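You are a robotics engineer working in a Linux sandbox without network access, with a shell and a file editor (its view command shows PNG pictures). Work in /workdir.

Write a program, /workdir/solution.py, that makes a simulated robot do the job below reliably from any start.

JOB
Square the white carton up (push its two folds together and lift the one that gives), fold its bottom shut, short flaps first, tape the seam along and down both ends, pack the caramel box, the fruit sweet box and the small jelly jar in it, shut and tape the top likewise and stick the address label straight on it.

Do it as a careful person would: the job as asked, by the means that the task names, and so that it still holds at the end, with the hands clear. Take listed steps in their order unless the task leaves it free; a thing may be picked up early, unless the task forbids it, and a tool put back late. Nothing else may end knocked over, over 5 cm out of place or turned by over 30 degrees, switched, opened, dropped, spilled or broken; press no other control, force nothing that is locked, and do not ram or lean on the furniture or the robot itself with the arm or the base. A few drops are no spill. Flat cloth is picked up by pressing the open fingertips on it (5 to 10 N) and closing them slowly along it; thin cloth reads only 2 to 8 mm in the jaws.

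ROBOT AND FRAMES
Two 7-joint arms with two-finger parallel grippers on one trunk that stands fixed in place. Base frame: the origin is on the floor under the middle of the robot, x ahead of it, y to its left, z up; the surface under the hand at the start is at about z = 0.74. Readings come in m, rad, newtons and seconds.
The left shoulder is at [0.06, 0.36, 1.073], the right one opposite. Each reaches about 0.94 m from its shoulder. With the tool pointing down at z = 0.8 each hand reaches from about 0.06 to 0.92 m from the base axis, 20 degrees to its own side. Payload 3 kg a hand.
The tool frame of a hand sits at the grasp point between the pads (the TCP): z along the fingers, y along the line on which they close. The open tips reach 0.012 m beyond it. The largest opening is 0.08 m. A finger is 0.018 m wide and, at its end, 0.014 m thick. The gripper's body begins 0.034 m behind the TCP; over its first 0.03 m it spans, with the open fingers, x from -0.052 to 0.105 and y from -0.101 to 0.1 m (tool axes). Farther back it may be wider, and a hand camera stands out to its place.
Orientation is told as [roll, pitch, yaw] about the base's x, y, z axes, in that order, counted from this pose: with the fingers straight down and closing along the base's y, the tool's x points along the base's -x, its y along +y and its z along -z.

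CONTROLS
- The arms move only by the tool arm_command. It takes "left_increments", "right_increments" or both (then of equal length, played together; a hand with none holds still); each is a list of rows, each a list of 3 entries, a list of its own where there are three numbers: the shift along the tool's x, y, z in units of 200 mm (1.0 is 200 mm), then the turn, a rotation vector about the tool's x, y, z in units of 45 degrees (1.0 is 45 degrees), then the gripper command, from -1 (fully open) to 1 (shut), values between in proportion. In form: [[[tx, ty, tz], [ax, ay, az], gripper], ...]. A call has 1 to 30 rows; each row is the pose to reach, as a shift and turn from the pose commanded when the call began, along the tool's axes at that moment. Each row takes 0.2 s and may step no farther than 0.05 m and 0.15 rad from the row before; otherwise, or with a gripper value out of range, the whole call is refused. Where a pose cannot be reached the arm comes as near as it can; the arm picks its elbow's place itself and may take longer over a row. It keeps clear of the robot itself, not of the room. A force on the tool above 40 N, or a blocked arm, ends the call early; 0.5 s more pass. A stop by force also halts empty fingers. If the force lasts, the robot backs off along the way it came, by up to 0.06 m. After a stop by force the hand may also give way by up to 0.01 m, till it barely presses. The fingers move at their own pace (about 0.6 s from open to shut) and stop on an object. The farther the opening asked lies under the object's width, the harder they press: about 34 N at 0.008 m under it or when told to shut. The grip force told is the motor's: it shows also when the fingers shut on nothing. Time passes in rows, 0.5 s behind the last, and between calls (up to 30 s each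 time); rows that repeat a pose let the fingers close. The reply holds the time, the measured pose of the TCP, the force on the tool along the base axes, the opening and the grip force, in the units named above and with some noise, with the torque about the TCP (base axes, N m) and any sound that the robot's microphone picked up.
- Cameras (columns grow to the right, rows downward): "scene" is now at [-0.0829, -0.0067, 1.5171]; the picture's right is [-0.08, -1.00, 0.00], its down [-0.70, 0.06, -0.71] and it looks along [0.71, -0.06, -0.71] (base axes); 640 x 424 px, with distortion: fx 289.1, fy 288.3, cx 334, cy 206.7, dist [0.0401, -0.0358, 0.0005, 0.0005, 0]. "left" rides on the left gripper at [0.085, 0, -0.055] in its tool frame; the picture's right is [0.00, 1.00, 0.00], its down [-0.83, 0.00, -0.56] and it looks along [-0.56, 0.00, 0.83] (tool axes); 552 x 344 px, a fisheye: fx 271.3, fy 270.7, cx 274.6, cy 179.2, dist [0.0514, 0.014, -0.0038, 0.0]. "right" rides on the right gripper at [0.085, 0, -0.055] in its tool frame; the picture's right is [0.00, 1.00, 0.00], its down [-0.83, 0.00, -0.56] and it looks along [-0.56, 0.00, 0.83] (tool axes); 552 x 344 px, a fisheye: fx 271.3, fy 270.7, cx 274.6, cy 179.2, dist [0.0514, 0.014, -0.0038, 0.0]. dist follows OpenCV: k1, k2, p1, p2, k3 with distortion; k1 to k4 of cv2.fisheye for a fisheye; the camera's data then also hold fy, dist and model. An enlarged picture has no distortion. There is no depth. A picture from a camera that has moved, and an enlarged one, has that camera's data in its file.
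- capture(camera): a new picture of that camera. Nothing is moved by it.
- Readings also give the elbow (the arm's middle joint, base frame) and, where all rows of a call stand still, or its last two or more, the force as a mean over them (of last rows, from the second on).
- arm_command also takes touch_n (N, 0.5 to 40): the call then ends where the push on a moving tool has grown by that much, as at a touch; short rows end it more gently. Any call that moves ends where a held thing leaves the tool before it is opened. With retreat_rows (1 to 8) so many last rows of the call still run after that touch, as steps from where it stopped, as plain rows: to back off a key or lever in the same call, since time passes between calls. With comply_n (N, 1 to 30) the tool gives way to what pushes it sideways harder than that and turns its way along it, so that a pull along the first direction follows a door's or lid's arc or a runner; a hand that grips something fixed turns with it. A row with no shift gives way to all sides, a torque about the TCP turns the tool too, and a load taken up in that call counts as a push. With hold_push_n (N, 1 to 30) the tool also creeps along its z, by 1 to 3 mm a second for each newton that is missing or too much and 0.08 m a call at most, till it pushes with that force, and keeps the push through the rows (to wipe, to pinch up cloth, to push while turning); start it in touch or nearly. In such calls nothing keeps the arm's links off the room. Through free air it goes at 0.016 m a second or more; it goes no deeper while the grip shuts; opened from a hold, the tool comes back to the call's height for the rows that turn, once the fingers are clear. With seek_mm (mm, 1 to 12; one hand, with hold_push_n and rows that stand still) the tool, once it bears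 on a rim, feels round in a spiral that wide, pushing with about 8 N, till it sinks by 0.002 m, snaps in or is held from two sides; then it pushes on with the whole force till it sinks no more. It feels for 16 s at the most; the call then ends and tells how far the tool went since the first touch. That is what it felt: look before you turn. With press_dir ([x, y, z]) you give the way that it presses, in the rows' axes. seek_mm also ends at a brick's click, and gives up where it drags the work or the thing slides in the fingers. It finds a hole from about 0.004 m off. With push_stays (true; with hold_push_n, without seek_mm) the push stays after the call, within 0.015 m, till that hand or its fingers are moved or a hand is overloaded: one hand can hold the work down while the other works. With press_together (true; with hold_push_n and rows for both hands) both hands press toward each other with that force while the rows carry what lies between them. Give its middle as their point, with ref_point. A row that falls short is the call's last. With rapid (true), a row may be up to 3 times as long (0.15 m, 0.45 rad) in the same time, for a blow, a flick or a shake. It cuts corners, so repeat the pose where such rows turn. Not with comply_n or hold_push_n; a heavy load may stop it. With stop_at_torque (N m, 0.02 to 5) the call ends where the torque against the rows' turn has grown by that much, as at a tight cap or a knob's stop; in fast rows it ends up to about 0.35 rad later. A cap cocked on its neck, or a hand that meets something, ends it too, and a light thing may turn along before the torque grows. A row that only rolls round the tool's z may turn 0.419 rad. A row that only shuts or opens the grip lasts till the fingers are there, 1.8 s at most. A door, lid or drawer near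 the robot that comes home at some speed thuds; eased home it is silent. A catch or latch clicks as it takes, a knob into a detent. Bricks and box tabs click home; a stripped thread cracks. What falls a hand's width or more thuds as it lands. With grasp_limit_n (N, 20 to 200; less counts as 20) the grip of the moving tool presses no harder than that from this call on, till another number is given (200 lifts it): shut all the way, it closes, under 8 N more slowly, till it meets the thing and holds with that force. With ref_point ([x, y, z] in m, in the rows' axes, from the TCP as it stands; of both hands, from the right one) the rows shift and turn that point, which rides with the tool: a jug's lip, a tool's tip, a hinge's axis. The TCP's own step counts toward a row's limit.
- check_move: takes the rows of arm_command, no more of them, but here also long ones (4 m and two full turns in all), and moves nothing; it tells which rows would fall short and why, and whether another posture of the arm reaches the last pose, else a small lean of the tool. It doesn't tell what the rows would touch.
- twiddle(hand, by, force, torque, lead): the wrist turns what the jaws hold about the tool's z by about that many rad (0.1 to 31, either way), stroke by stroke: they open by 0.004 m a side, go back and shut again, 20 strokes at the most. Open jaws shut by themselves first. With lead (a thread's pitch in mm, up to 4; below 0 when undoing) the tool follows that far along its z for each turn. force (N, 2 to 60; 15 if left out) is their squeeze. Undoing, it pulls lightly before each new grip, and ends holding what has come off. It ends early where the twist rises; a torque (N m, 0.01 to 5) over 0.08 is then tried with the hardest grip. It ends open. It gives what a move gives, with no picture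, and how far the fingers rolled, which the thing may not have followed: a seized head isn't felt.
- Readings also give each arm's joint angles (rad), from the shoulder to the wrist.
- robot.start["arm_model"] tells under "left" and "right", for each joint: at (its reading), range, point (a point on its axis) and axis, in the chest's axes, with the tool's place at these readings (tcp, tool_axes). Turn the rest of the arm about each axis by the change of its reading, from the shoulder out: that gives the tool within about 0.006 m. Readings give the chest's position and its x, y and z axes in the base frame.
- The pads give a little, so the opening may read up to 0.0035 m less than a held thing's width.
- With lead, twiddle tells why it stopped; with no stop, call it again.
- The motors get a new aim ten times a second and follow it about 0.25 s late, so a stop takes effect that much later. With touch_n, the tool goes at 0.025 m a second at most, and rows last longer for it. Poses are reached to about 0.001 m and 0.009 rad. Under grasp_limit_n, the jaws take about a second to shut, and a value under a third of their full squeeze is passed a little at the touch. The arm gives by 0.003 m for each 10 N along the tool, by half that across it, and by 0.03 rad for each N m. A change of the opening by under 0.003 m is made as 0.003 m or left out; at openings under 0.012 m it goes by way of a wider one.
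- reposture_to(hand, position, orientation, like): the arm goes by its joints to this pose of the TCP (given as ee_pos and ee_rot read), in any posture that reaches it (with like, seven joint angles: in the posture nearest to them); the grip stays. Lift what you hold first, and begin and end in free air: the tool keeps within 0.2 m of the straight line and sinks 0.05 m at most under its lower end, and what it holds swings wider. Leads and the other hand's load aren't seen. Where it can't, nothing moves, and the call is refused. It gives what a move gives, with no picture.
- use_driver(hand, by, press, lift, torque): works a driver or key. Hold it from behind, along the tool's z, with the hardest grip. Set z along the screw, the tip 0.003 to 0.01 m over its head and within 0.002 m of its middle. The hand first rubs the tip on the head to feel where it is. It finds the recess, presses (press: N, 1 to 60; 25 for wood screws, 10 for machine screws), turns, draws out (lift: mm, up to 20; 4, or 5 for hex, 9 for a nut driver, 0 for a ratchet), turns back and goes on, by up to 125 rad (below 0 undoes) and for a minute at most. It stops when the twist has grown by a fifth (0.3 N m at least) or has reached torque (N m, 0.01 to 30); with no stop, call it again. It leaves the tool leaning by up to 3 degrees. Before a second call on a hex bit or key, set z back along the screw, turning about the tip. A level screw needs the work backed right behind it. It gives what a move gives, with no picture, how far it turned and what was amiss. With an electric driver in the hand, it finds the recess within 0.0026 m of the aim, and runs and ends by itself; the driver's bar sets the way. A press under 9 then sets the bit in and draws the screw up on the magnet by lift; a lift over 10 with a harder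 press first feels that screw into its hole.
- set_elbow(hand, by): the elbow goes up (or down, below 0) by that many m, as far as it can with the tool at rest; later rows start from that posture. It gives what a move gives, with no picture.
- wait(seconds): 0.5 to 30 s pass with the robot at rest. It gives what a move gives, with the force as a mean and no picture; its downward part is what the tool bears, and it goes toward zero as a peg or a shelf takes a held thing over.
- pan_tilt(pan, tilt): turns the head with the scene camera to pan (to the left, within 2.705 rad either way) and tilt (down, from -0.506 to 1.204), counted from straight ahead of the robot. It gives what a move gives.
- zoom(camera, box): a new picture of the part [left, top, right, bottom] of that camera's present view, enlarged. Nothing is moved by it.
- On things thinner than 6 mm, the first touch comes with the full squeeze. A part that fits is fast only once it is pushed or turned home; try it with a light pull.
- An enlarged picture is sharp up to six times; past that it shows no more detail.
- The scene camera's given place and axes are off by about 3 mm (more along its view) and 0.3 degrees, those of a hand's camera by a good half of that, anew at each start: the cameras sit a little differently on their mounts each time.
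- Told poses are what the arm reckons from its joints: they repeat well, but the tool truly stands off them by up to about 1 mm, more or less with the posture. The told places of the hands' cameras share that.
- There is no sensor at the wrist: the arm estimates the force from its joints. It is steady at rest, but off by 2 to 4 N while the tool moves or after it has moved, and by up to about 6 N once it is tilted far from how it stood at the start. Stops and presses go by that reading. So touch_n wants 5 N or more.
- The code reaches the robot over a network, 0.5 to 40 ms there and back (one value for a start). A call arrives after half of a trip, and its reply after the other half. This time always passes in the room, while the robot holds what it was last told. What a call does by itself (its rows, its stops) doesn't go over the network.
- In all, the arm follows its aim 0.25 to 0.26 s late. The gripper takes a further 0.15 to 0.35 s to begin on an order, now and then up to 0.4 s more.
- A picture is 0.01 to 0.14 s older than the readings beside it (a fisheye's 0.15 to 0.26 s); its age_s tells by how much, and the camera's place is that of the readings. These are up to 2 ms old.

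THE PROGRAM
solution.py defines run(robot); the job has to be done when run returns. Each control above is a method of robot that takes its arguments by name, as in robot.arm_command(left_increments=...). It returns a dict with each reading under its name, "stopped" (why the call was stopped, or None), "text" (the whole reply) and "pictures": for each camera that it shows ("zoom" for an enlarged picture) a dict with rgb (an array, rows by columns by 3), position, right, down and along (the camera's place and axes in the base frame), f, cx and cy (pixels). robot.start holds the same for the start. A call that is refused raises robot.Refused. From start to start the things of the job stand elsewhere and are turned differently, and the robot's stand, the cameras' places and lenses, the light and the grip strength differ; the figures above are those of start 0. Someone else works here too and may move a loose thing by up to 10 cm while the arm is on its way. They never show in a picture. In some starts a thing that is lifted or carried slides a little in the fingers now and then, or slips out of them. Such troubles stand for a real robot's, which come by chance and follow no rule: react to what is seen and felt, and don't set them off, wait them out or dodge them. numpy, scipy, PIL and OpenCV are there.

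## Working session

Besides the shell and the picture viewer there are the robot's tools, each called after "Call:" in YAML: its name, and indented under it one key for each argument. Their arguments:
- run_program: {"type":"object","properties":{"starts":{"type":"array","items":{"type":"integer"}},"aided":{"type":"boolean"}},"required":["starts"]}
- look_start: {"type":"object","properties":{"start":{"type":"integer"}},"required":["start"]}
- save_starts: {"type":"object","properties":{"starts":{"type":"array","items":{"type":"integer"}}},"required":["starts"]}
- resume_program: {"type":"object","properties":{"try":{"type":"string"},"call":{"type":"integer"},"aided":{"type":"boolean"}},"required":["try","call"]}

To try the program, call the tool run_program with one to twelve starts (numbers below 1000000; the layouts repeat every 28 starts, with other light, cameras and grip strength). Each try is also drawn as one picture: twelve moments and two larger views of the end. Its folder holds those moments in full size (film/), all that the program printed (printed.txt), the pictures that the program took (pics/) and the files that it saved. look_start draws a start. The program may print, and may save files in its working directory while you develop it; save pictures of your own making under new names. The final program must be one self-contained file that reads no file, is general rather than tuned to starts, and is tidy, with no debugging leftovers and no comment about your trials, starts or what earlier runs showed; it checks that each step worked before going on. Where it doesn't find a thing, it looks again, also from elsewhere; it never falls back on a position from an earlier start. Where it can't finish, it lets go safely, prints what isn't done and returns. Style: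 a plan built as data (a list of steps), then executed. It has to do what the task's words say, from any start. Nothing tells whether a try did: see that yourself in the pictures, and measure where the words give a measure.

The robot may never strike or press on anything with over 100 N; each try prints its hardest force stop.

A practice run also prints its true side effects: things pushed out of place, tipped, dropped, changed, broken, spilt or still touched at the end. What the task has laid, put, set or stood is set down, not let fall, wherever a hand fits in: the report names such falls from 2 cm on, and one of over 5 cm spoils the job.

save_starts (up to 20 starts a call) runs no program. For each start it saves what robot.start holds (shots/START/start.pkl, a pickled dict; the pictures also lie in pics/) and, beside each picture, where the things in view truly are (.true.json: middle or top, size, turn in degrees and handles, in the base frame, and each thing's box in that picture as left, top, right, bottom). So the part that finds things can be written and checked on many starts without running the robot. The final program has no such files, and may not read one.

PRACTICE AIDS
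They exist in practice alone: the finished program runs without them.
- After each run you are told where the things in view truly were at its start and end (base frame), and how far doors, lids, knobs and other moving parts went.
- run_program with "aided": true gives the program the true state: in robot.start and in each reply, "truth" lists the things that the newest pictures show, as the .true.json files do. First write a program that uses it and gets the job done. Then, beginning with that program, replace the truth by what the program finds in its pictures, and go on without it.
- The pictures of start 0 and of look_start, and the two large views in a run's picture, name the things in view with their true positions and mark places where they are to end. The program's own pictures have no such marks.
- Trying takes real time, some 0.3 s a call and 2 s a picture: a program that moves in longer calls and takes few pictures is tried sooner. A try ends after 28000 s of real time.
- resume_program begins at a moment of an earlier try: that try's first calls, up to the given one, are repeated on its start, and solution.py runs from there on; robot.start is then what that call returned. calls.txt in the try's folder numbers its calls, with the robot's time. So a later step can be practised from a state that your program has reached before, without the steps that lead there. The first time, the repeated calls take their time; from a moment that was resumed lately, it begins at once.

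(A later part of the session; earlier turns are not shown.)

Call:
run_program:
  starts: [1008,1009,1010,1011,1012,1013,1014,1015,1016,1017,1018,1019]
  aided: false

```text
start 1008: the program ran to its end; ended at 1006 s after 552 calls; force stops 0; side effects: none; picture: runs/108_start1008/film.png
truly, at the start (base frame, m): white carton middle [0.647, 0.03, 0.742], turned -77.0 degrees; caramel box middle [0.574, 0.294, 0.757], turned -132.0 degrees; white carton inside top [0.601, 0.019, 0.828], turned -77.0 degrees; fruit sweet box middle [0.681, 0.316, 0.755], turned -108.0 degrees; small jelly jar middle [0.833, 0.338, 0.769], turned -159.0 degrees; address label middle [0.706, -0.485, 0.815], turned -97.0 degrees; white carton back bottom flap middle [0.59, -0.157, 0.752], turned to 0.0 degrees (shut 90.0, open 0.0); white carton back wall middle [0.684, -0.136, 0.752], turned to 178.0 degrees (shut 90.0, open 0.0); red tape gun middle [0.697, -0.328, 0.769], turned 4.0 degrees; white carton back top flap middle [0.778, -0.115, 0.752], turned to 0.0 degrees (shut 90.0, open 0.0); white carton front bottom flap middle [0.553, 0.009, 0.742], turned to 0.0 degrees (shut 90.0, open 0.0); white carton left bottom flap middle [0.549, 0.044, 0.749], turned to 0.0 degrees (shut 90.0, open 0.0); white carton left wall middle [0.639, 0.064, 0.749], turned to 2.0 degrees (shut 90.0, open 0.0); white carton front top flap middle [0.741, 0.051, 0.742], turned to 0.0 degrees (shut 90.0, open 0.0); white carton left top flap middle [0.729, 0.084, 0.749], turned to 0.0 degrees (shut 90.0, open 0.0); label feeder middle [0.732, -0.488, 0.777], turned -97.0 degrees
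truly, at the end (base frame, m): white carton middle [0.656, 0.1, 0.795], turned -54.0 degrees; caramel box middle [0.622, 0.571, 0.757], turned -179.0 degrees; fruit sweet box middle [0.598, 0.511, 0.755], turned 1.0 degrees; small jelly jar middle [0.833, 0.338, 0.769], turned -159.0 degrees; address label middle [0.706, -0.485, 0.815], turned -97.0 degrees
truly, parts that move: white carton back bottom flap turns from 90 (shut) to 0 (open) degrees: 0 at the start, -2.9 to 90.7 on the way, 90.6 at the end; white carton back wall turns from 90 (shut) to 0 (open) degrees: 178 at the start, 45 to 178 on the way, 90 at the end; white carton back top flap turns from 90 (shut) to 0 (open) degrees: 0 at the start, 0 to 1.1 on the way, 0.9 at the end; white carton front bottom flap turns from 90 (shut) to 0 (open) degrees: 0 at the start, 0 to 90.7 on the way, 90.6 at the end; white carton left bottom flap turns from 90 (shut) to 0 (open) degrees: 0 at the start, 0 to 158.6 on the way, 95.6 at the end; white carton left wall turns from 90 (shut) to 0 (open) degrees: 2 at the start, 2 to 135 on the way, 90 at the end; white carton front top flap turns from 90 (shut) to 0 (open) degrees: 0 at the start, -0.1 to 0.6 on the way, -0.1 at the end; white carton left top flap turns from 90 (shut) to 0 (open) degrees: 0 at the start, 0 to 1.3 on the way, 1.3 at the end
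Could not pack the caramel box: the left arm finds no way there.
Could not pack the caramel box: the caramel box cannot be gripped.
Could not pack the caramel box: the caramel box cannot be gripped.
Could not pack the caramel box: the caramel box cannot be gripped.
Not done: pack the caramel box; pack the fruit sweet box; pack the jelly jar; fold the short top flaps; fold the long top flaps; take the tape gun again; tape the top; put the tape gun down again; check the top tape; take the label; stick the label on; press the label down; check the label; slide the parcel aside; fetch the tape gun; slide the tape gun back; take the hands away.

start 1009: the program ran to its end; ended at 1437 s after 668 calls; force stops 0; side effects: none; picture: runs/108_start1009/film.png
truly, at the start (base frame, m): white carton middle [0.642, 0.184, 0.742], turned -78.0 degrees; caramel box middle [0.806, 0.354, 0.757], turned -178.0 degrees; white carton inside top [0.596, 0.174, 0.828], turned -78.0 degrees; fruit sweet box middle [0.692, 0.449, 0.755], turned 82.0 degrees; small jelly jar middle [0.496, 0.469, 0.769], turned 136.0 degrees; address label middle [0.671, -0.326, 0.815], turned -78.0 degrees; white carton back bottom flap middle [0.584, -0.002, 0.752], turned to 0.0 degrees (shut 90.0, open 0.0); white carton right bottom flap middle [0.595, -0.036, 0.745], turned to -0.0 degrees (shut 90.0, open 0.0); white carton back wall middle [0.678, 0.018, 0.752], turned to 178.0 degrees (shut 90.0, open 0.0); white carton front bottom flap middle [0.548, 0.164, 0.742], turned to 0.0 degrees (shut 90.0, open 0.0); white carton back top flap middle [0.772, 0.038, 0.752], turned to 0.0 degrees (shut 90.0, open 0.0); white carton left bottom flap middle [0.544, 0.199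, 0.749], turned to 0.0 degrees (shut 90.0, open 0.0); red tape gun middle [0.754, -0.175, 0.769], turned 12.0 degrees; white carton left wall middle [0.635, 0.218, 0.749], turned to 2.0 degrees (shut 90.0, open 0.0); white carton front top flap middle [0.736, 0.204, 0.742], turned to 0.0 degrees (shut 90.0, open 0.0); label feeder middle [0.696, -0.321, 0.777], turned -78.0 degrees
truly, at the end (base frame, m): white carton middle [0.639, 0.188, 0.795], turned -59.0 degrees; white carton inside top [0.565, 0.144, 0.748], turned -59.0 degrees; address label middle [0.597, 0.154, 0.85], turned -149.0 degrees
truly, parts that move: white carton back bottom flap turns from 90 (shut) to 0 (open) degrees: 0 at the start, -2.8 to 90.6 on the way, 90 at the end; white carton right bottom flap turns from 90 (shut) to 0 (open) degrees: -0 at the start, -0 to 154.4 on the way, 89.7 at the end; white carton back wall turns from 90 (shut) to 0 (open) degrees: 178 at the start, 45 to 178 on the way, 90 at the end; white carton front bottom flap turns from 90 (shut) to 0 (open) degrees: 0 at the start, 0 to 90.6 on the way, 90 at the end; white carton back top flap turns from 90 (shut) to 0 (open) degrees: 0 at the start, 0 to 90.6 on the way, 90.5 at the end; white carton left bottom flap turns from 90 (shut) to 0 (open) degrees: 0 at the start, 0 to 157.3 on the way, 89.7 at the end; white carton left wall turns from 90 (shut) to 0 (open) degrees: 2 at the start, 2 to 135 on the way, 90 at the end; white carton front top flap turns from 90 (shut) to 0 (open) degrees: 0 at the start, -1.5 to 90.6 on the way, 90.6 at the end
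Could not tape the bottom: the tape gun has slid in the fingers.

start 1010: the program ran to its end; ended at 1339 s after 634 calls; force stops 0; side effects: none; picture: runs/108_start1010/film.png
truly, at the start (base frame, m): white carton middle [0.657, 0.235, 0.742], turned -85.0 degrees; caramel box middle [0.496, 0.497, 0.757], turned 99.0 degrees; white carton inside top [0.61, 0.231, 0.828], turned -85.0 degrees; fruit sweet box middle [0.597, 0.531, 0.755], turned -155.0 degrees; small jelly jar middle [0.59, 0.412, 0.769], turned -170.0 degrees; address label middle [0.622, -0.275, 0.815], turned -85.0 degrees; red tape gun middle [0.724, -0.135, 0.769], turned 5.0 degrees; white carton back wall middle [0.672, 0.066, 0.752], turned to 178.0 degrees (shut 90.0, open 0.0); white carton right bottom flap middle [0.583, 0.023, 0.745], turned to -0.0 degrees (shut 90.0, open 0.0); white carton back top flap middle [0.768, 0.074, 0.752], turned to 0.0 degrees (shut 90.0, open 0.0); white carton back bottom flap middle [0.576, 0.057, 0.752], turned to 0.0 degrees (shut 90.0, open 0.0); label feeder middle [0.648, -0.273, 0.777], turned -85.0 degrees; white carton left bottom flap middle [0.562, 0.262, 0.749], turned to 0.0 degrees (shut 90.0, open 0.0); white carton left wall middle [0.654, 0.27, 0.749], turned to 2.0 degrees (shut 90.0, open 0.0); white carton front bottom flap middle [0.561, 0.227, 0.742], turned to 0.0 degrees (shut 90.0, open 0.0); white carton front top flap middle [0.753, 0.244, 0.742], turned to 0.0 degrees (shut 90.0, open 0.0)
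truly, at the end (base frame, m): white carton middle [0.646, 0.255, 0.795], turned -57.0 degrees; white carton inside top [0.574, 0.208, 0.748], turned -57.0 degrees; address label middle [0.608, 0.227, 0.85], turned -148.0 degrees
truly, parts that move: white carton back wall turns from 90 (shut) to 0 (open) degrees: 178 at the start, 45 to 178 on the way, 89.3 at the end; white carton right bottom flap turns from 90 (shut) to 0 (open) degrees: -0 at the start, -0 to 152.8 on the way, 89.7 at the end; white carton back top flap turns from 90 (shut) to 0 (open) degrees: 0 at the start, 0 to 90.6 on the way, 90.5 at the end; white carton back bottom flap turns from 90 (shut) to 0 (open) degrees: 0 at the start, -2.8 to 90.5 on the way, 90 at the end; white carton left bottom flap turns from 90 (shut) to 0 (open) degrees: 0 at the start, 0 to 156.1 on the way, 89.9 at the end; white carton left wall turns from 90 (shut) to 0 (open) degrees: 2 at the start, 2 to 135 on the way, 90.7 at the end; white carton front bottom flap turns from 90 (shut) to 0 (open) degrees: 0 at the start, 0 to 90.6 on the way, 90.1 at the end; white carton front top flap turns from 90 (shut) to 0 (open) degrees: 0 at the start, -0.3 to 90.5 on the way, 90.4 at the end

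start 1011: the program ran to its end; ended at 1701 s after 806 calls; force stops 1, the hardest at 40 N; side effects: none; picture: runs/108_start1011/film.png
truly, at the start (base frame, m): white carton middle [0.6, 0.179, 0.742], turned -81.0 degrees; caramel box middle [0.472, 0.465, 0.757], turned 175.0 degrees; white carton inside top [0.554, 0.172, 0.828], turned -81.0 degrees; fruit sweet box middle [0.702, 0.372, 0.755], turned -1.0 degrees; small jelly jar middle [0.694, 0.499, 0.769], turned 16.0 degrees; address label middle [0.601, -0.332, 0.815], turned -81.0 degrees; white carton back bottom flap middle [0.532, -0.004, 0.752], turned to 0.0 degrees (shut 90.0, open 0.0); white carton back wall middle [0.627, 0.011, 0.752], turned to 178.0 degrees (shut 90.0, open 0.0); white carton front bottom flap middle [0.505, 0.164, 0.742], turned to 0.0 degrees (shut 90.0, open 0.0); white carton left bottom flap middle [0.503, 0.199, 0.749], turned to 0.0 degrees (shut 90.0, open 0.0); red tape gun middle [0.693, -0.185, 0.769], turned 9.0 degrees; white carton back top flap middle [0.722, 0.027, 0.752], turned to 0.0 degrees (shut 90.0, open 0.0); white carton left wall middle [0.595, 0.214, 0.749], turned to 2.0 degrees (shut 90.0, open 0.0); label feeder middle [0.627, -0.328, 0.777], turned -81.0 degrees
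truly, at the end (base frame, m): white carton middle [0.632, 0.208, 0.795], turned -57.0 degrees; white carton inside top [0.559, 0.161, 0.748], turned -57.0 degrees; address label middle [0.592, 0.186, 0.85], turned -147.0 degrees
truly, parts that move: white carton back bottom flap turns from 90 (shut) to 0 (open) degrees: 0 at the start, -2.7 to 90.7 on the way, 90 at the end; white carton back wall turns from 90 (shut) to 0 (open) degrees: 178 at the start, 45 to 178 on the way, 89.9 at the end; white carton front bottom flap turns from 90 (shut) to 0 (open) degrees: 0 at the start, 0 to 90.7 on the way, 90 at the end; white carton left bottom flap turns from 90 (shut) to 0 (open) degrees: 0 at the start, 0 to 149.1 on the way, 89.7 at the end; white carton back top flap turns from 90 (shut) to 0 (open) degrees: 0 at the start, 0 to 90.6 on the way, 90.5 at the end; white carton left wall turns from 90 (shut) to 0 (open) degrees: 2 at the start, 2 to 135 on the way, 90.1 at the end; white carton left top flap turns from 90 (shut) to 0 (open) degrees: 0 at the start, 0 to 155.3 on the way, 94.8 at the end; white carton front top flap turns from 90 (shut) to 0 (open) degrees: 0 at the start, -1.5 to 90.6 on the way, 90.5 at the end
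Could not tape the bottom: the tape gun has slid in the fingers.
Could not tape the bottom: the tape gun has slid in the fingers.
Could not tape the top: the tape gun has slid in the fingers.
Could not tape the top: the tape gun has slid in the fingers.

start 1012: the program ran to its end; ended at 1246 s after 544 calls; force stops 0; side effects: none; picture: runs/108_start1012/film.png
truly, at the start (base frame, m): caramel box middle [0.926, 0.448, 0.757], turned 114.0 degrees; white carton inside top [0.65, 0.185, 0.828], turned -82.0 degrees; fruit sweet box middle [0.786, 0.596, 0.755], turned 148.0 degrees; small jelly jar middle [0.636, 0.433, 0.769], turned 143.0 degrees; address label middle [0.729, -0.337, 0.815], turned -85.0 degrees; white carton back bottom flap middle [0.624, 0.01, 0.752], turned to 0.0 degrees (shut 90.0, open 0.0); white carton right bottom flap middle [0.633, -0.024, 0.745], turned to -0.0 degrees (shut 90.0, open 0.0); white carton back wall middle [0.72, 0.023, 0.752], turned to 178.0 degrees (shut 90.0, open 0.0); white carton left bottom flap middle [0.601, 0.214, 0.749], turned to 0.0 degrees (shut 90.0, open 0.0); white carton front bottom flap middle [0.601, 0.179, 0.742], turned to 0.0 degrees (shut 90.0, open 0.0); white carton back top flap middle [0.815, 0.036, 0.752], turned to 0.0 degrees (shut 90.0, open 0.0); white carton left wall middle [0.692, 0.226, 0.749], turned to 2.0 degrees (shut 90.0, open 0.0); white carton front top flap middle [0.792, 0.205, 0.742], turned to 0.0 degrees (shut 90.0, open 0.0); white carton left top flap middle [0.784, 0.239, 0.749], turned to 0.0 degrees (shut 90.0, open 0.0); red tape gun middle [0.912, -0.125, 0.769], turned 1.0 degrees
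truly, at the end (base frame, m): white carton middle [0.749, 0.135, 0.795], turned -56.0 degrees; caramel box middle [0.723, 0.085, 0.763], turned -145.0 degrees; white carton inside top [0.677, 0.087, 0.748], turned -56.0 degrees; address label middle [0.71, 0.105, 0.85], turned -147.0 degrees
truly, parts that move: white carton back bottom flap turns from 90 (shut) to 0 (open) degrees: 0 at the start, -2.9 to 90.4 on the way, 90 at the end; white carton right bottom flap turns from 90 (shut) to 0 (open) degrees: -0 at the start, -0 to 157 on the way, 89.7 at the end; white carton back wall turns from 90 (shut) to 0 (open) degrees: 178 at the start, 45 to 178 on the way, 92.2 at the end; white carton left bottom flap turns from 90 (shut) to 0 (open) degrees: 0 at the start, 0 to 155.2 on the way, 89.7 at the end; white carton front bottom flap turns from 90 (shut) to 0 (open) degrees: 0 at the start, 0 to 90.4 on the way, 90 at the end; white carton back top flap turns from 90 (shut) to 0 (open) degrees: 0 at the start, -1.1 to 90.4 on the way, 90.3 at the end; white carton left wall turns from 90 (shut) to 0 (open) degrees: 2 at the start, 2 to 135 on the way, 87.8 at the end; white carton front top flap turns from 90 (shut) to 0 (open) degrees: 0 at the start, -0.4 to 90.4 on the way, 90.4 at the end

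start 1013: the program ran to its end; ended at 1427 s after 661 calls; force stops 0; side effects: none; picture: runs/108_start1013/film.png
truly, at the start (base frame, m): white carton middle [0.616, 0.287, 0.742], turned -60.0 degrees; caramel box middle [0.508, 0.521, 0.757], turned 114.0 degrees; white carton inside top [0.575, 0.264, 0.828], turned -60.0 degrees; fruit sweet box middle [0.628, 0.548, 0.755], turned -104.0 degrees; small jelly jar middle [0.747, 0.625, 0.769], turned 154.0 degrees; address label middle [0.729, -0.224, 0.815], turned -75.0 degrees; white carton back bottom flap middle [0.616, 0.092, 0.752], turned to 0.0 degrees (shut 90.0, open 0.0); white carton back wall middle [0.7, 0.139, 0.752], turned to 178.0 degrees (shut 90.0, open 0.0); white carton front bottom flap middle [0.532, 0.239, 0.742], turned to 0.0 degrees (shut 90.0, open 0.0); white carton left bottom flap middle [0.518, 0.272, 0.749], turned to 0.0 degrees (shut 90.0, open 0.0); white carton left wall middle [0.599, 0.317, 0.749], turned to 2.0 degrees (shut 90.0, open 0.0); red tape gun middle [0.754, -0.044, 0.769], turned 13.0 degrees; white carton back top flap middle [0.784, 0.186, 0.752], turned to 0.0 degrees (shut 90.0, open 0.0); white carton front top flap middle [0.7, 0.334, 0.742], turned to 0.0 degrees (shut 90.0, open 0.0); white carton left top flap middle [0.679, 0.363, 0.749], turned to 0.0 degrees (shut 90.0, open 0.0); label feeder middle [0.754, -0.217, 0.777], turned -75.0 degrees
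truly, at the end (base frame, m): white carton middle [0.681, 0.319, 0.795], turned -57.0 degrees; white carton inside top [0.608, 0.272, 0.748], turned -57.0 degrees; address label middle [0.649, 0.28, 0.85], turned -148.0 degrees; white carton left top flap middle [0.569, 0.337, 0.842], turned to 93.2 degrees (shut 90.0, open 0.0)
truly, parts that move: white carton back bottom flap turns from 90 (shut) to 0 (open) degrees: 0 at the start, -2.7 to 90.5 on the way, 90 at the end; white carton back wall turns from 90 (shut) to 0 (open) degrees: 178 at the start, 45 to 178 on the way, 92.3 at the end; white carton front bottom flap turns from 90 (shut) to 0 (open) degrees: 0 at the start, 0 to 90.4 on the way, 90 at the end; white carton left bottom flap turns from 90 (shut) to 0 (open) degrees: 0 at the start, 0 to 152.5 on the way, 89.7 at the end; white carton left wall turns from 90 (shut) to 0 (open) degrees: 2 at the start, 2 to 135 on the way, 87.7 at the end; white carton back top flap turns from 90 (shut) to 0 (open) degrees: 0 at the start, 0 to 90.4 on the way, 90.3 at the end; white carton front top flap turns from 90 (shut) to 0 (open) degrees: 0 at the start, -0.7 to 90.4 on the way, 90.3 at the end; white carton left top flap turns from 90 (shut) to 0 (open) degrees: 0 at the start, 0 to 153.1 on the way, 93.2 at the end
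Could not tape the bottom: an arm cannot follow its path.

start 1014: the program ran to its end; ended at 1136 s after 508 calls; force stops 1, the hardest at 40 N; side effects: none; picture: runs/108_start1014/film.png
truly, at the start (base frame, m): white carton middle [0.689, -0.012, 0.742], turned -74.0 degrees; caramel box middle [0.607, 0.225, 0.757], turned 29.0 degrees; white carton inside top [0.643, -0.025, 0.828], turned -74.0 degrees; fruit sweet box middle [0.712, 0.355, 0.755], turned 55.0 degrees; small jelly jar middle [0.826, 0.174, 0.769], turned 67.0 degrees; address label middle [0.566, -0.535, 0.815], turned -100.0 degrees; white carton back bottom flap middle [0.642, -0.201, 0.752], turned to 0.0 degrees (shut 90.0, open 0.0); red tape gun middle [0.714, -0.362, 0.769], turned 0.0 degrees; white carton back wall middle [0.735, -0.175, 0.752], turned to 178.0 degrees (shut 90.0, open 0.0); white carton front bottom flap middle [0.596, -0.038, 0.742], turned to 0.0 degrees (shut 90.0, open 0.0); white carton back top flap middle [0.827, -0.149, 0.752], turned to -0.0 degrees (shut 90.0, open 0.0); white carton left bottom flap middle [0.59, -0.003, 0.749], turned to 0.0 degrees (shut 90.0, open 0.0); white carton left wall middle [0.679, 0.022, 0.749], turned to 2.0 degrees (shut 90.0, open 0.0); label feeder middle [0.591, -0.54, 0.777], turned -100.0 degrees; white carton left top flap middle [0.768, 0.047, 0.749], turned to 0.0 degrees (shut 90.0, open 0.0)
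truly, at the end (base frame, m): white carton middle [0.672, 0.094, 0.795], turned -58.0 degrees; white carton inside top [0.598, 0.049, 0.748], turned -58.0 degrees; address label middle [0.637, 0.061, 0.85], turned -149.0 degrees
truly, parts that move: white carton back bottom flap turns from 90 (shut) to 0 (open) degrees: 0 at the start, -2.7 to 90.6 on the way, 90 at the end; white carton back wall turns from 90 (shut) to 0 (open) degrees: 178 at the start, 45 to 178 on the way, 89.7 at the end; white carton front bottom flap turns from 90 (shut) to 0 (open) degrees: 0 at the start, 0 to 90.6 on the way, 90 at the end; white carton back top flap turns from 90 (shut) to 0 (open) degrees: -0 at the start, -0.1 to 90.6 on the way, 90.5 at the end; white carton left bottom flap turns from 90 (shut) to 0 (open) degrees: 0 at the start, 0 to 153.8 on the way, 89.7 at the end; white carton left wall turns from 90 (shut) to 0 (open) degrees: 2 at the start, 2 to 135 on the way, 90.3 at the end; white carton left top flap turns from 90 (shut) to 0 (open) degrees: 0 at the start, 0 to 157.1 on the way, 96 at the end; white carton front top flap turns from 90 (shut) to 0 (open) degrees: 0 at the start, -0.2 to 90.6 on the way, 90.5 at the end

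start 1015: the program ran to its end; ended at 1182 s after 539 calls; force stops 0; side effects: none; picture: runs/108_start1015/film.png
truly, at the start (base frame, m): white carton middle [0.698, 0.132, 0.742], turned -85.0 degrees; caramel box middle [0.638, 0.298, 0.757], turned 10.0 degrees; white carton inside top [0.651, 0.128, 0.828], turned -85.0 degrees; fruit sweet box middle [0.759, 0.397, 0.755], turned 91.0 degrees; small jelly jar middle [0.619, 0.382, 0.769], turned -104.0 degrees; address label middle [0.736, -0.414, 0.815], turned -103.0 degrees; white carton back bottom flap middle [0.617, -0.046, 0.752], turned to 0.0 degrees (shut 90.0, open 0.0); white carton left bottom flap middle [0.603, 0.159, 0.749], turned to 0.0 degrees (shut 90.0, open 0.0); white carton front bottom flap middle [0.602, 0.124, 0.742], turned to 0.0 degrees (shut 90.0, open 0.0); white carton back wall middle [0.713, -0.037, 0.752], turned to 178.0 degrees (shut 90.0, open 0.0); white carton left wall middle [0.695, 0.167, 0.749], turned to 2.0 degrees (shut 90.0, open 0.0)
truly, at the end (base frame, m): white carton middle [0.67, 0.154, 0.795], turned -50.0 degrees; white carton inside top [0.604, 0.098, 0.748], turned -50.0 degrees; address label middle [0.634, 0.119, 0.85], turned -141.0 degrees
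truly, parts that move: white carton back bottom flap turns from 90 (shut) to 0 (open) degrees: 0 at the start, -2.8 to 90.4 on the way, 90 at the end; white carton left bottom flap turns from 90 (shut) to 0 (open) degrees: 0 at the start, 0 to 158.4 on the way, 89.7 at the end; white carton front bottom flap turns from 90 (shut) to 0 (open) degrees: 0 at the start, 0 to 90.5 on the way, 90 at the end; white carton back wall turns from 90 (shut) to 0 (open) degrees: 178 at the start, 45 to 178 on the way, 91.9 at the end; white carton left wall turns from 90 (shut) to 0 (open) degrees: 2 at the start, 2 to 135 on the way, 88.1 at the end; white carton left top flap turns from 90 (shut) to 0 (open) degrees: 0 at the start, 0 to 155.7 on the way, 95.1 at the end; white carton front top flap turns from 90 (shut) to 0 (open) degrees: 0 at the start, -0.4 to 90.4 on the way, 90.4 at the end; white carton back top flap turns from 90 (shut) to 0 (open) degrees: 0 at the start, 0 to 90.4 on the way, 90.3 at the end

start 1016: the program ran to its end; ended at 1167 s after 526 calls; force stops 0; side effects: none; picture: runs/108_start1016/film.png
truly, at the start (base frame, m): caramel box middle [0.602, 0.398, 0.757], turned 100.0 degrees; white carton inside top [0.604, 0.081, 0.828], turned -92.0 degrees; fruit sweet box middle [0.679, 0.329, 0.755], turned -95.0 degrees; small jelly jar middle [0.774, 0.359, 0.769], turned -64.0 degrees; address label middle [0.555, -0.422, 0.815], turned -92.0 degrees; white carton back bottom flap middle [0.549, -0.087, 0.752], turned to 0.0 degrees (shut 90.0, open 0.0); white carton back wall middle [0.645, -0.09, 0.752], turned to 178.0 degrees (shut 90.0, open 0.0); red tape gun middle [0.672, -0.296, 0.769], turned -2.0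 degrees; white carton front bottom flap middle [0.554, 0.083, 0.742], turned to 0.0 degrees (shut 90.0, open 0.0); white carton back top flap middle [0.742, -0.093, 0.752], turned to 0.0 degrees (shut 90.0, open 0.0); white carton left bottom flap middle [0.56, 0.118, 0.749], turned to 0.0 degrees (shut 90.0, open 0.0); label feeder middle [0.581, -0.423, 0.777], turned -92.0 degrees; white carton left wall middle [0.652, 0.115, 0.749], turned to 2.0 degrees (shut 90.0, open 0.0); white carton left top flap middle [0.744, 0.112, 0.749], turned to 0.0 degrees (shut 90.0, open 0.0); white carton front top flap middle [0.747, 0.077, 0.742], turned to 0.0 degrees (shut 90.0, open 0.0)
truly, at the end (base frame, m): white carton middle [0.673, 0.151, 0.795], turned -59.0 degrees; white carton inside top [0.598, 0.107, 0.748], turned -59.0 degrees; address label middle [0.634, 0.125, 0.85], turned -150.0 degrees
truly, parts that move: white carton back bottom flap turns from 90 (shut) to 0 (open) degrees: 0 at the start, -2.8 to 90.4 on the way, 90 at the end; white carton back wall turns from 90 (shut) to 0 (open) degrees: 178 at the start, 45 to 178 on the way, 91.4 at the end; white carton front bottom flap turns from 90 (shut) to 0 (open) degrees: 0 at the start, 0 to 90.6 on the way, 90 at the end; white carton back top flap turns from 90 (shut) to 0 (open) degrees: 0 at the start, 0 to 90.5 on the way, 90.4 at the end; white carton left bottom flap turns from 90 (shut) to 0 (open) degrees: 0 at the start, 0 to 159.2 on the way, 89.7 at the end; white carton left wall turns from 90 (shut) to 0 (open) degrees: 2 at the start, 2 to 135 on the way, 88.6 at the end; white carton left top flap turns from 90 (shut) to 0 (open) degrees: 0 at the start, 0 to 154.7 on the way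, 94.5 at the end; white carton front top flap turns from 90 (shut) to 0 (open) degrees: 0 at the start, 0 to 90.5 on the way, 90.4 at the end

start 1017: the program ran to its end; ended at 1260 s after 583 calls; force stops 0; side effects: none; picture: runs/108_start1017/film.png
truly, at the start (base frame, m): white carton middle [0.61, -0.104, 0.742], turned -101.0 degrees; caramel box middle [0.578, 0.121, 0.757], turned -165.0 degrees; white carton inside top [0.564, -0.094, 0.828], turned -101.0 degrees; fruit sweet box middle [0.75, 0.127, 0.755], turned -66.0 degrees; small jelly jar middle [0.844, 0.02, 0.769], turned -143.0 degrees; address label middle [0.464, -0.61, 0.815], turned -112.0 degrees; white carton back bottom flap middle [0.482, -0.251, 0.752], turned to 0.0 degrees (shut 90.0, open 0.0); white carton back wall middle [0.576, -0.27, 0.752], turned to 178.0 degrees (shut 90.0, open 0.0); white carton left bottom flap middle [0.526, -0.051, 0.749], turned to 0.0 degrees (shut 90.0, open 0.0); white carton left wall middle [0.617, -0.069, 0.749], turned to 2.0 degrees (shut 90.0, open 0.0); red tape gun middle [0.55, -0.469, 0.769], turned -10.0 degrees; white carton front bottom flap middle [0.515, -0.085, 0.742], turned to 0.0 degrees (shut 90.0, open 0.0); white carton left top flap middle [0.707, -0.088, 0.749], turned to 0.0 degrees (shut 90.0, open 0.0); white carton back top flap middle [0.67, -0.289, 0.752], turned to 0.0 degrees (shut 90.0, open 0.0); white carton front top flap middle [0.704, -0.123, 0.742], turned to 0.0 degrees (shut 90.0, open 0.0); label feeder middle [0.488, -0.62, 0.777], turned -112.0 degrees
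truly, at the end (base frame, m): white carton middle [0.642, 0.079, 0.795], turned -58.0 degrees; address label middle [0.603, 0.051, 0.85], turned -148.0 degrees; label feeder middle [0.488, -0.62, 0.777], turned -112.0 degrees
truly, parts that move: white carton back bottom flap turns from 90 (shut) to 0 (open) degrees: 0 at the start, -2.9 to 90.7 on the way, 90 at the end; white carton back wall turns from 90 (shut) to 0 (open) degrees: 178 at the start, 45 to 178 on the way, 90.1 at the end; white carton left bottom flap turns from 90 (shut) to 0 (open) degrees: 0 at the start, 0 to 155.4 on the way, 89.9 at the end; white carton left wall turns from 90 (shut) to 0 (open) degrees: 2 at the start, 2 to 135 on the way, 89.9 at the end; white carton front bottom flap turns from 90 (shut) to 0 (open) degrees: 0 at the start, 0 to 90.7 on the way, 90 at the end; white carton left top flap turns from 90 (shut) to 0 (open) degrees: 0 at the start, 0 to 140.3 on the way, 90.2 at the end; white carton back top flap turns from 90 (shut) to 0 (open) degrees: 0 at the start, 0 to 90.4 on the way, 90.3 at the end; white carton front top flap turns from 90 (shut) to 0 (open) degrees: 0 at the start, -0.5 to 90.3 on the way, 90.3 at the end

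start 1018: the program ran to its end; ended at 1304 s after 610 calls; force stops 0; side effects: none; picture: runs/108_start1018/film.png
truly, at the start (base frame, m): white carton middle [0.632, 0.102, 0.742], turned -79.0 degrees; caramel box middle [0.644, 0.309, 0.757], turned -171.0 degrees; white carton inside top [0.586, 0.093, 0.828], turned -79.0 degrees; fruit sweet box middle [0.771, 0.413, 0.755], turned 37.0 degrees; small jelly jar middle [0.76, 0.278, 0.769], turned 71.0 degrees; address label middle [0.651, -0.435, 0.815], turned -120.0 degrees; white carton back bottom flap middle [0.57, -0.083, 0.752], turned to 0.0 degrees (shut 90.0, open 0.0); white carton front bottom flap middle [0.537, 0.084, 0.742], turned to 0.0 degrees (shut 90.0, open 0.0); white carton back wall middle [0.665, -0.065, 0.752], turned to 178.0 degrees (shut 90.0, open 0.0); white carton left bottom flap middle [0.535, 0.119, 0.749], turned to 0.0 degrees (shut 90.0, open 0.0); white carton left wall middle [0.625, 0.136, 0.749], turned to 2.0 degrees (shut 90.0, open 0.0); white carton back top flap middle [0.759, -0.046, 0.752], turned to 0.0 degrees (shut 90.0, open 0.0); white carton left top flap middle [0.716, 0.154, 0.749], turned to 0.0 degrees (shut 90.0, open 0.0); white carton front top flap middle [0.727, 0.12, 0.742], turned to 0.0 degrees (shut 90.0, open 0.0); red tape gun middle [0.746, -0.284, 0.769], turned -5.0 degrees
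truly, at the end (base frame, m): white carton middle [0.691, 0.125, 0.795], turned -54.0 degrees; caramel box middle [0.665, 0.075, 0.763], turned -144.0 degrees; address label middle [0.652, 0.094, 0.85], turned 36.0 degrees
truly, parts that move: white carton back bottom flap turns from 90 (shut) to 0 (open) degrees: 0 at the start, -2.8 to 90.5 on the way, 90.1 at the end; white carton front bottom flap turns from 90 (shut) to 0 (open) degrees: 0 at the start, 0 to 90.6 on the way, 90.1 at the end; white carton back wall turns from 90 (shut) to 0 (open) degrees: 178 at the start, 45 to 178 on the way, 90.8 at the end; white carton left bottom flap turns from 90 (shut) to 0 (open) degrees: 0 at the start, 0 to 160.5 on the way, 89.7 at the end; white carton left wall turns from 90 (shut) to 0 (open) degrees: 2 at the start, 2 to 135 on the way, 89.2 at the end; white carton back top flap turns from 90 (shut) to 0 (open) degrees: 0 at the start, 0 to 90.6 on the way, 90.5 at the end; white carton left top flap turns from 90 (shut) to 0 (open) degrees: 0 at the start, 0 to 155 on the way, 94.7 at the end; white carton front top flap turns from 90 (shut) to 0 (open) degrees: 0 at the start, -0.1 to 90.5 on the way, 90.5 at the end
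Could not pack the jelly jar: the left arm was stopped on its way.

start 1019: the program ran to its end; ended at 1226 s after 566 calls; force stops 0; side effects: none; picture: runs/108_start1019/film.png
truly, at the start (base frame, m): white carton middle [0.6, 0.176, 0.742], turned -85.0 degrees; caramel box middle [0.522, 0.499, 0.757], turned -149.0 degrees; white carton inside top [0.554, 0.172, 0.828], turned -85.0 degrees; fruit sweet box middle [0.672, 0.497, 0.755], turned -36.0 degrees; small jelly jar middle [0.821, 0.435, 0.769], turned 153.0 degrees; address label middle [0.542, -0.348, 0.815], turned -97.0 degrees; white carton back wall middle [0.615, 0.007, 0.752], turned to 178.0 degrees (shut 90.0, open 0.0); white carton back bottom flap middle [0.519, -0.002, 0.752], turned to 0.0 degrees (shut 90.0, open 0.0); white carton back top flap middle [0.711, 0.015, 0.752], turned to 0.0 degrees (shut 90.0, open 0.0); red tape gun middle [0.685, -0.171, 0.769], turned 3.0 degrees; white carton front bottom flap middle [0.504, 0.167, 0.742], turned to 0.0 degrees (shut 90.0, open 0.0); white carton front top flap middle [0.696, 0.184, 0.742], turned to 0.0 degrees (shut 90.0, open 0.0); white carton left wall middle [0.597, 0.211, 0.749], turned to 2.0 degrees (shut 90.0, open 0.0); white carton left bottom flap middle [0.505, 0.203, 0.749], turned to 0.0 degrees (shut 90.0, open 0.0); white carton left top flap middle [0.689, 0.219, 0.749], turned to 0.0 degrees (shut 90.0, open 0.0); label feeder middle [0.568, -0.351, 0.777], turned -97.0 degrees
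truly, at the end (base frame, m): white carton middle [0.654, 0.184, 0.795], turned -59.0 degrees; white carton inside top [0.58, 0.14, 0.748], turned -59.0 degrees; small jelly jar middle [0.545, 0.098, 0.774], turned 33.0 degrees; address label middle [0.616, 0.155, 0.85], turned -150.0 degrees
truly, parts that move: white carton back wall turns from 90 (shut) to 0 (open) degrees: 178 at the start, 45 to 178 on the way, 90.9 at the end; white carton back bottom flap turns from 90 (shut) to 0 (open) degrees: 0 at the start, -2.8 to 90.5 on the way, 90 at the end; white carton back top flap turns from 90 (shut) to 0 (open) degrees: 0 at the start, 0 to 90.6 on the way, 90.5 at the end; white carton front bottom flap turns from 90 (shut) to 0 (open) degrees: 0 at the start, 0 to 90.6 on the way, 90 at the end; white carton front top flap turns from 90 (shut) to 0 (open) degrees: 0 at the start, -0.3 to 90.5 on the way, 90.5 at the end; white carton left wall turns from 90 (shut) to 0 (open) degrees: 2 at the start, 2 to 135 on the way, 89.1 at the end; white carton left bottom flap turns from 90 (shut) to 0 (open) degrees: 0 at the start, 0 to 158.7 on the way, 89.7 at the end; white carton left top flap turns from 90 (shut) to 0 (open) degrees: 0 at the start, 0 to 156.2 on the way, 95.3 at the end
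```

View /workdir/runs/108_start1008/film.png

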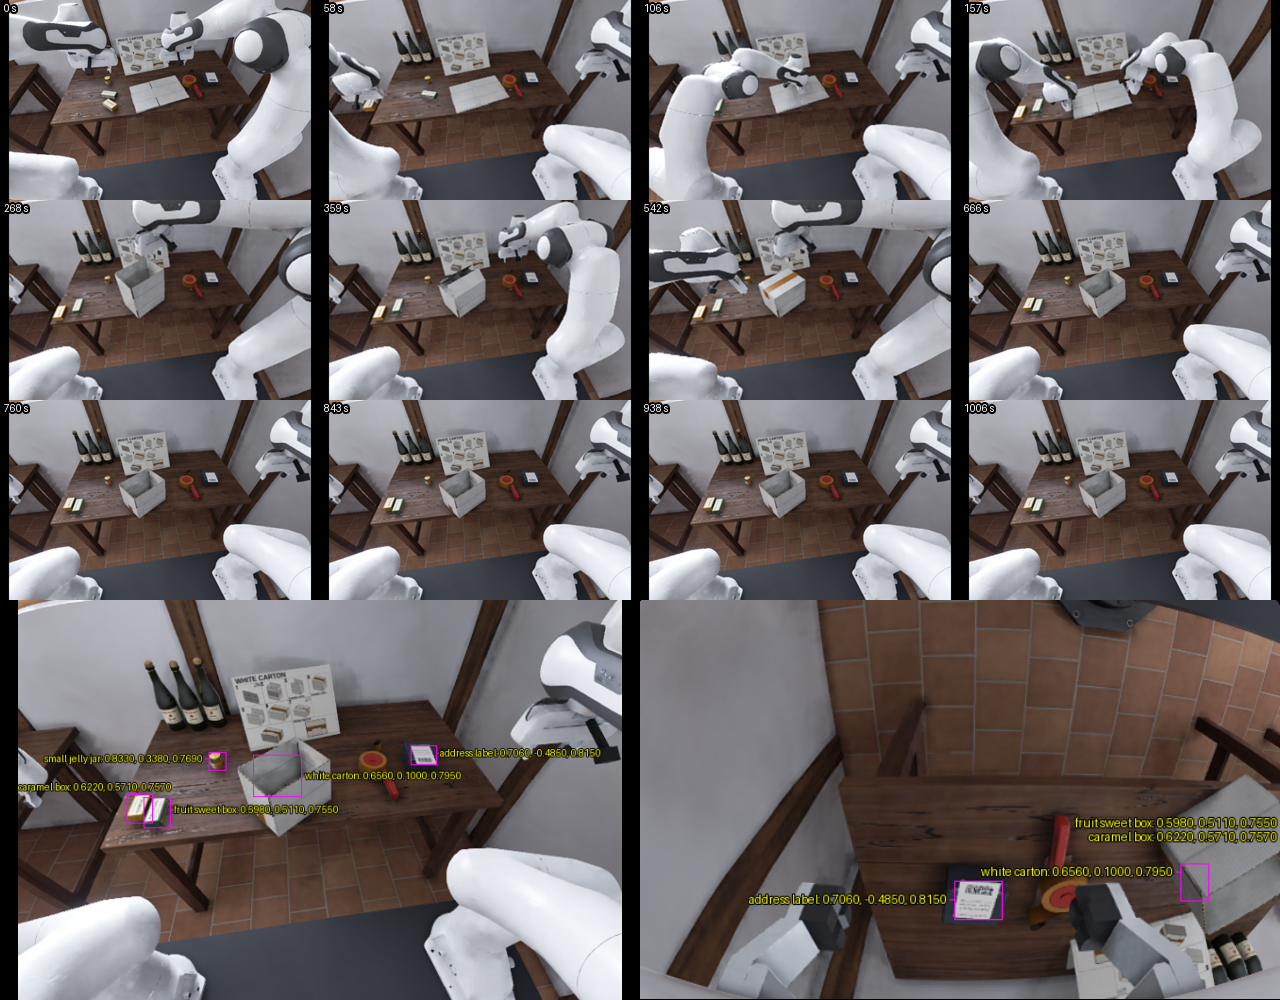

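```bash
cd /workdir; ls runs/108_start1008/pics | tail -60 | grep png | tr '\n' ' '; sed -n '/^def drag_paths/,/^def /p' src/e_paths.py; sed -n '/^def tip_at/,/^def /p' src/*.py; sed -n '/^def goods_grip/,/^def /p' src/e_paths.py; grep -n "\.slide(" src/g_steps.py; grep -n "^GOODS" -A2 src/*.py
```

```text
504_left.png 507_scene.png 508_zoom.png 509_zoom.png 512_left.png 514_left.png 517_left.png 526_scene.png 527_zoom.png 528_zoom.png 531_left.png 533_left.png 536_left.png 545_scene.png 546_zoom.png 547_zoom.png 550_left.png 552_left.png 555_left.png 564_scene.png 565_zoom.png 566_zoom.png 569_left.png 571_left.png 574_left.png 583_scene.png 584_zoom.png 585_zoom.png 588_left.png 590_left.png def drag_paths(pose, goal, point, opening=0.06):
    """The open fingertips come down on this point of a thing and take it to the goal."""
    touches = [tip_at(vec(*point), leaning(out, lean, -out), -Z, opening)
               for lean in (0, 25, 45) for a in range(0, 360, 45) for out in [turn(Z, a) @ X]]
    return [[pose @ t + Z * 0.16, pose @ t + Z * 0.003, goal @ t + Z * 0.003, goal @ t + Z * 0.16] for t in touches]


def backstop(flat, angle):
def tip_at(point, R, way, opening=0.0):
    """The hand whose fingertips, pressing this way, just touch the point."""
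    return Pose(point - R @ vec(np.sign(R[:, 0] @ way) * TIP_HALF, 0, TIP), R, opening)


def drag_paths(pose, goal, point, opening=0.06):
def goods_grip(name, pitch=0, roll=0, offset=0.0, play=0.02):
    _, width, height = GOODS[name]
    return Pose((offset, 0, height - (0.005 if name == JAR else 0.002)), turn(X, roll) @ turn(Y, pitch) @ DOWN, width + play)


def quarter_turn(look):
289:        job.slide('left', 'flat carton', job.layout.flat if goal is None else goal, (0.085, 0, 0.012), 7)
488:        job.slide('right', 'tape gun', goal, GUN_HUB, 10)
src/d_wthings.py:8:GOODS = {CARAMEL: vec(0.095, 0.052, 0.034), FRUIT: vec(0.11, 0.048, 0.03), JAR: vec(0.052, 0.052, 0.058)}
src/d_wthings.py-9-
src/d_wthings.py-10-
```

```bash
cd /workdir && sed -n 8,68p src/g_steps.py; sed -n '/^def slide_gun/,/^def hoist_gun/p' src/g_steps.py; sed -n 370,440p runs/108_start1008/calls.txt | awk '{printf "%s:%s ", $1, substr($4,1,3)}'
```

```text
# where the gun lay, where it can be gripped, where it waits and whether that is elsewhere; balls that fill the room for the work.
Layout = namedtuple('Layout', 'clear flat bench home berth parking aside needed')


def footprint(place, x, y):
    """Points just over the table that fill these ranges."""
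    return plane(placed([block(x, y, (0.01, 0.01))], laid(*place))[0], 0.02).reshape(-1, 3)


def survey(job):
    job.search(*list(THINGS)[1:])


def gun_blocks(place):
    return placed(THINGS['tape gun'].blocks, laid(*place))


def gun_fits(rig, place, margin=0.014, play=0.015):
    """Whether the gun can lie at this place with so much play, and with a margin for the hand round its handle."""
    pose, grip = laid(*place), laid(*place) @ GUN_GRIP
    balls = np.vstack([[(*GUN_GRIP.at(*ball[:3]), ball[3] + margin) for ball in HAND_BALLS], GUN_BALLS + vec(0, 0, 0, play)])
    return ((rig.gaps(pose.all(balls), ['table', 'tape gun']) > balls[:, 3]).all()
            and (distance(rig.room['table'], pose.all(GUN_BALLS) - Z * 0.2) < -0.04).all()
            and bool(rig.imagine(['tape gun'], carried(GUN_BALLS, GUN_GRIP)).ways(
                'right', [[above(grip), grip, grip + 0.01 * X]], ['arm', 'table'])))


def gun_gap(rig, place, side):
    """How far the gun, which lies upright (1) or overturned (-1), is from other things and from the table's edge."""
    balls = laid(*place).all(GUN_BALLS * vec(1, side, 1, 1))
    return min(rig.gaps(balls, ['table', 'tape gun', 'leaflet']).min(), -distance(rig.room['table'], balls - Z * 0.2).max())


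def gun_hoists(rig, place, side, play):
    """Whether the gun can be lifted from this place by the end of its handle, with so much reach to spare."""
    roomy = ([path[1] + play * X, *path, path[-1] + play * X] for path in hoist_paths(laid(*place), side)
             if rig.hand_gap('right', between(path), ['table', 'tape gun']) > 0.02)
    return gun_gap(rig, place, side) > 0.025 and bool(rig.ways('right', roomy, ['tape gun'], 1))


def gun_landings(rig, place, camera):
    return [path for path in landing_paths(laid(*place), camera) if rig.imagine().hand_gap('right', path, ['table', 'tape gun']) > 0.015]


def gun_lands(rig, place):
    """Whether the gun can be laid down at this place when it hangs by the end of its handle."""
    return gun_fits(rig, place, 0.03, 0.03) and all(
        rig.ways('right', gun_landings(rig, place, camera), ['arm', 'table', 'tape gun'], 1) for camera in (1, -1))


def places_round(near, reach, yaws=(0,)):
    """Places round this one, the nearest first."""
    shifts = np.union1d(steps(-reach, reach, 0.02).round(2), steps(-0.1, 0.1, 0.01).round(2))
    return [near + shift for shift in sorted(product(shifts, shifts, yaws), key=lambda shift: norm(shift / vec(1, 1, 150)))]


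def gun_berth(places, suits):
    for place in filter(suits, places):
        return place
    raise Unreachable('there is no room to grip the tape gun')

def slide_gun(job, goal):
    job.rig.park('left')
    if norm((goal - job.places['tape gun'])[:2]) > 0.012:
        job.slide('right', 'tape gun', goal, GUN_HUB, 10)


def free_gun(job, side, suits):
    """Slides the gun, which lies this side up, to the nearest place that suits."""
    rig, lying = job.rig, job.places['tape gun']
    least = min(0.025, gun_gap(rig, lying, side) - 0.005)
    slide_gun(job, gun_berth((place for place in places_round(lying, 0.3, (0, 30, -30, 60, -60, 90, -90))
                              if all(gun_gap(rig, passed, side) > least for passed in np.linspace(place, lying, 8))), suits))


def hoist_gun(job, side):
370:rep 371:cap 372:zoo 373:zoo 374:rep 375:rep 376:cap 377:rep 378:cap 379:rep 380:rep 381:cap 382:zoo 383:zoo 384:rep 385:rep 386:cap 387:rep 388:cap 389:rep 390:rep 391:cap 392:arm 393:arm 394:arm 395:arm 396:arm 397:rep 398:rep 399:rep 400:cap 401:zoo 402:zoo 403:rep 404:rep 405:cap 406:rep 407:cap 408:rep 409:rep 410:cap 411:arm 412:arm 413:arm 414:arm 415:arm 416:rep 417:rep 418:rep 419:cap 420:zoo 421:zoo 422:rep 423:rep 424:cap 425:rep 426:cap 427:rep 428:rep 429:cap 430:arm 431:arm 432:arm 433:arm 434:arm 435:rep 436:rep 437:rep 438:cap 439:zoo 440:zoo 
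```

```bash
cd /workdir && for f in runs/09[0-9]_*/log.txt runs/10[0-5]_*/log.txt; do awk -v f="$(basename $(dirname $f))" '/^== /{s=$2} /SOUND.*thud/{t=$2} /!MOVED/{print f, s, $2, $3, $4, (t?"thud"t:"")}' $f; done | awk '{k=$1" "$2" "$4$5; if(!(k in s)){s[k]=1; print $2, $4$5, ($6?"T":"-")}}' | sort | uniq -c | sort -k2n | awk '{printf "%s x%s %s %s; ", $2,$1,$3,$4}'; sed -n '/^def finger_balls/,/^def /p' src/b_arm.py
```

```text
#456 x1 carton -; #457 x1 carton -; #458 x1 carton -; #459 x1 carton -; #460 x1 carton -; #506 x1 tape -; #507 x1 tape -; #510 x1 tape -; #517 x1 tape -; #526 x1 tape -; #527 x1 tape -; #575 x1 tape -; #628 x1 tape -; #683 x1 tape -; #749 x1 tape -; #814 x1 tape -; #815 x1 tape -; 2 x1 smalljelly -; 2 x2 caramelbox -; 2 x5 fruitsweet -; 3 x1 redtape T; 3 x1 whitecarton T; 3 x12 whitecarton -; 3 x17 redtape -; 10 x4 redtape T; 10 x24 redtape -; 16 x2 caramelbox -; 18 x1 smalljelly T; 18 x2 smalljelly -; 21 x1 redtape T; 21 x2 redtape -; 22 x1 caramelbox -; 22 x1 smalljelly -; 22 x1 whitecarton -; 24 x1 caramelbox -; 24 x1 smalljelly -; 24 x1 whitecarton -; 25 x1 smalljelly -; 25 x3 whitecarton -; 27 x4 redtape -; 29 x1 addresslabel T; 29 x1 caramelbox -; 29 x1 caramelbox T; 29 x1 fruitsweet T; 29 x1 smalljelly -; 29 x1 whitecarton T; 29 x11 addresslabel -; 29 x11 whitecarton -; 30 x1 redtape T; 31 x1 smalljelly -; 31 x4 redtape T; 31 x25 redtape -; def finger_balls(opening):
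    return [(0, s * (opening / 2 + y), z, r) for s in (-1, 1) for y, z, r in ((0.007, 0.002, 0.011), (0.013, -0.02, 0.014))]
```

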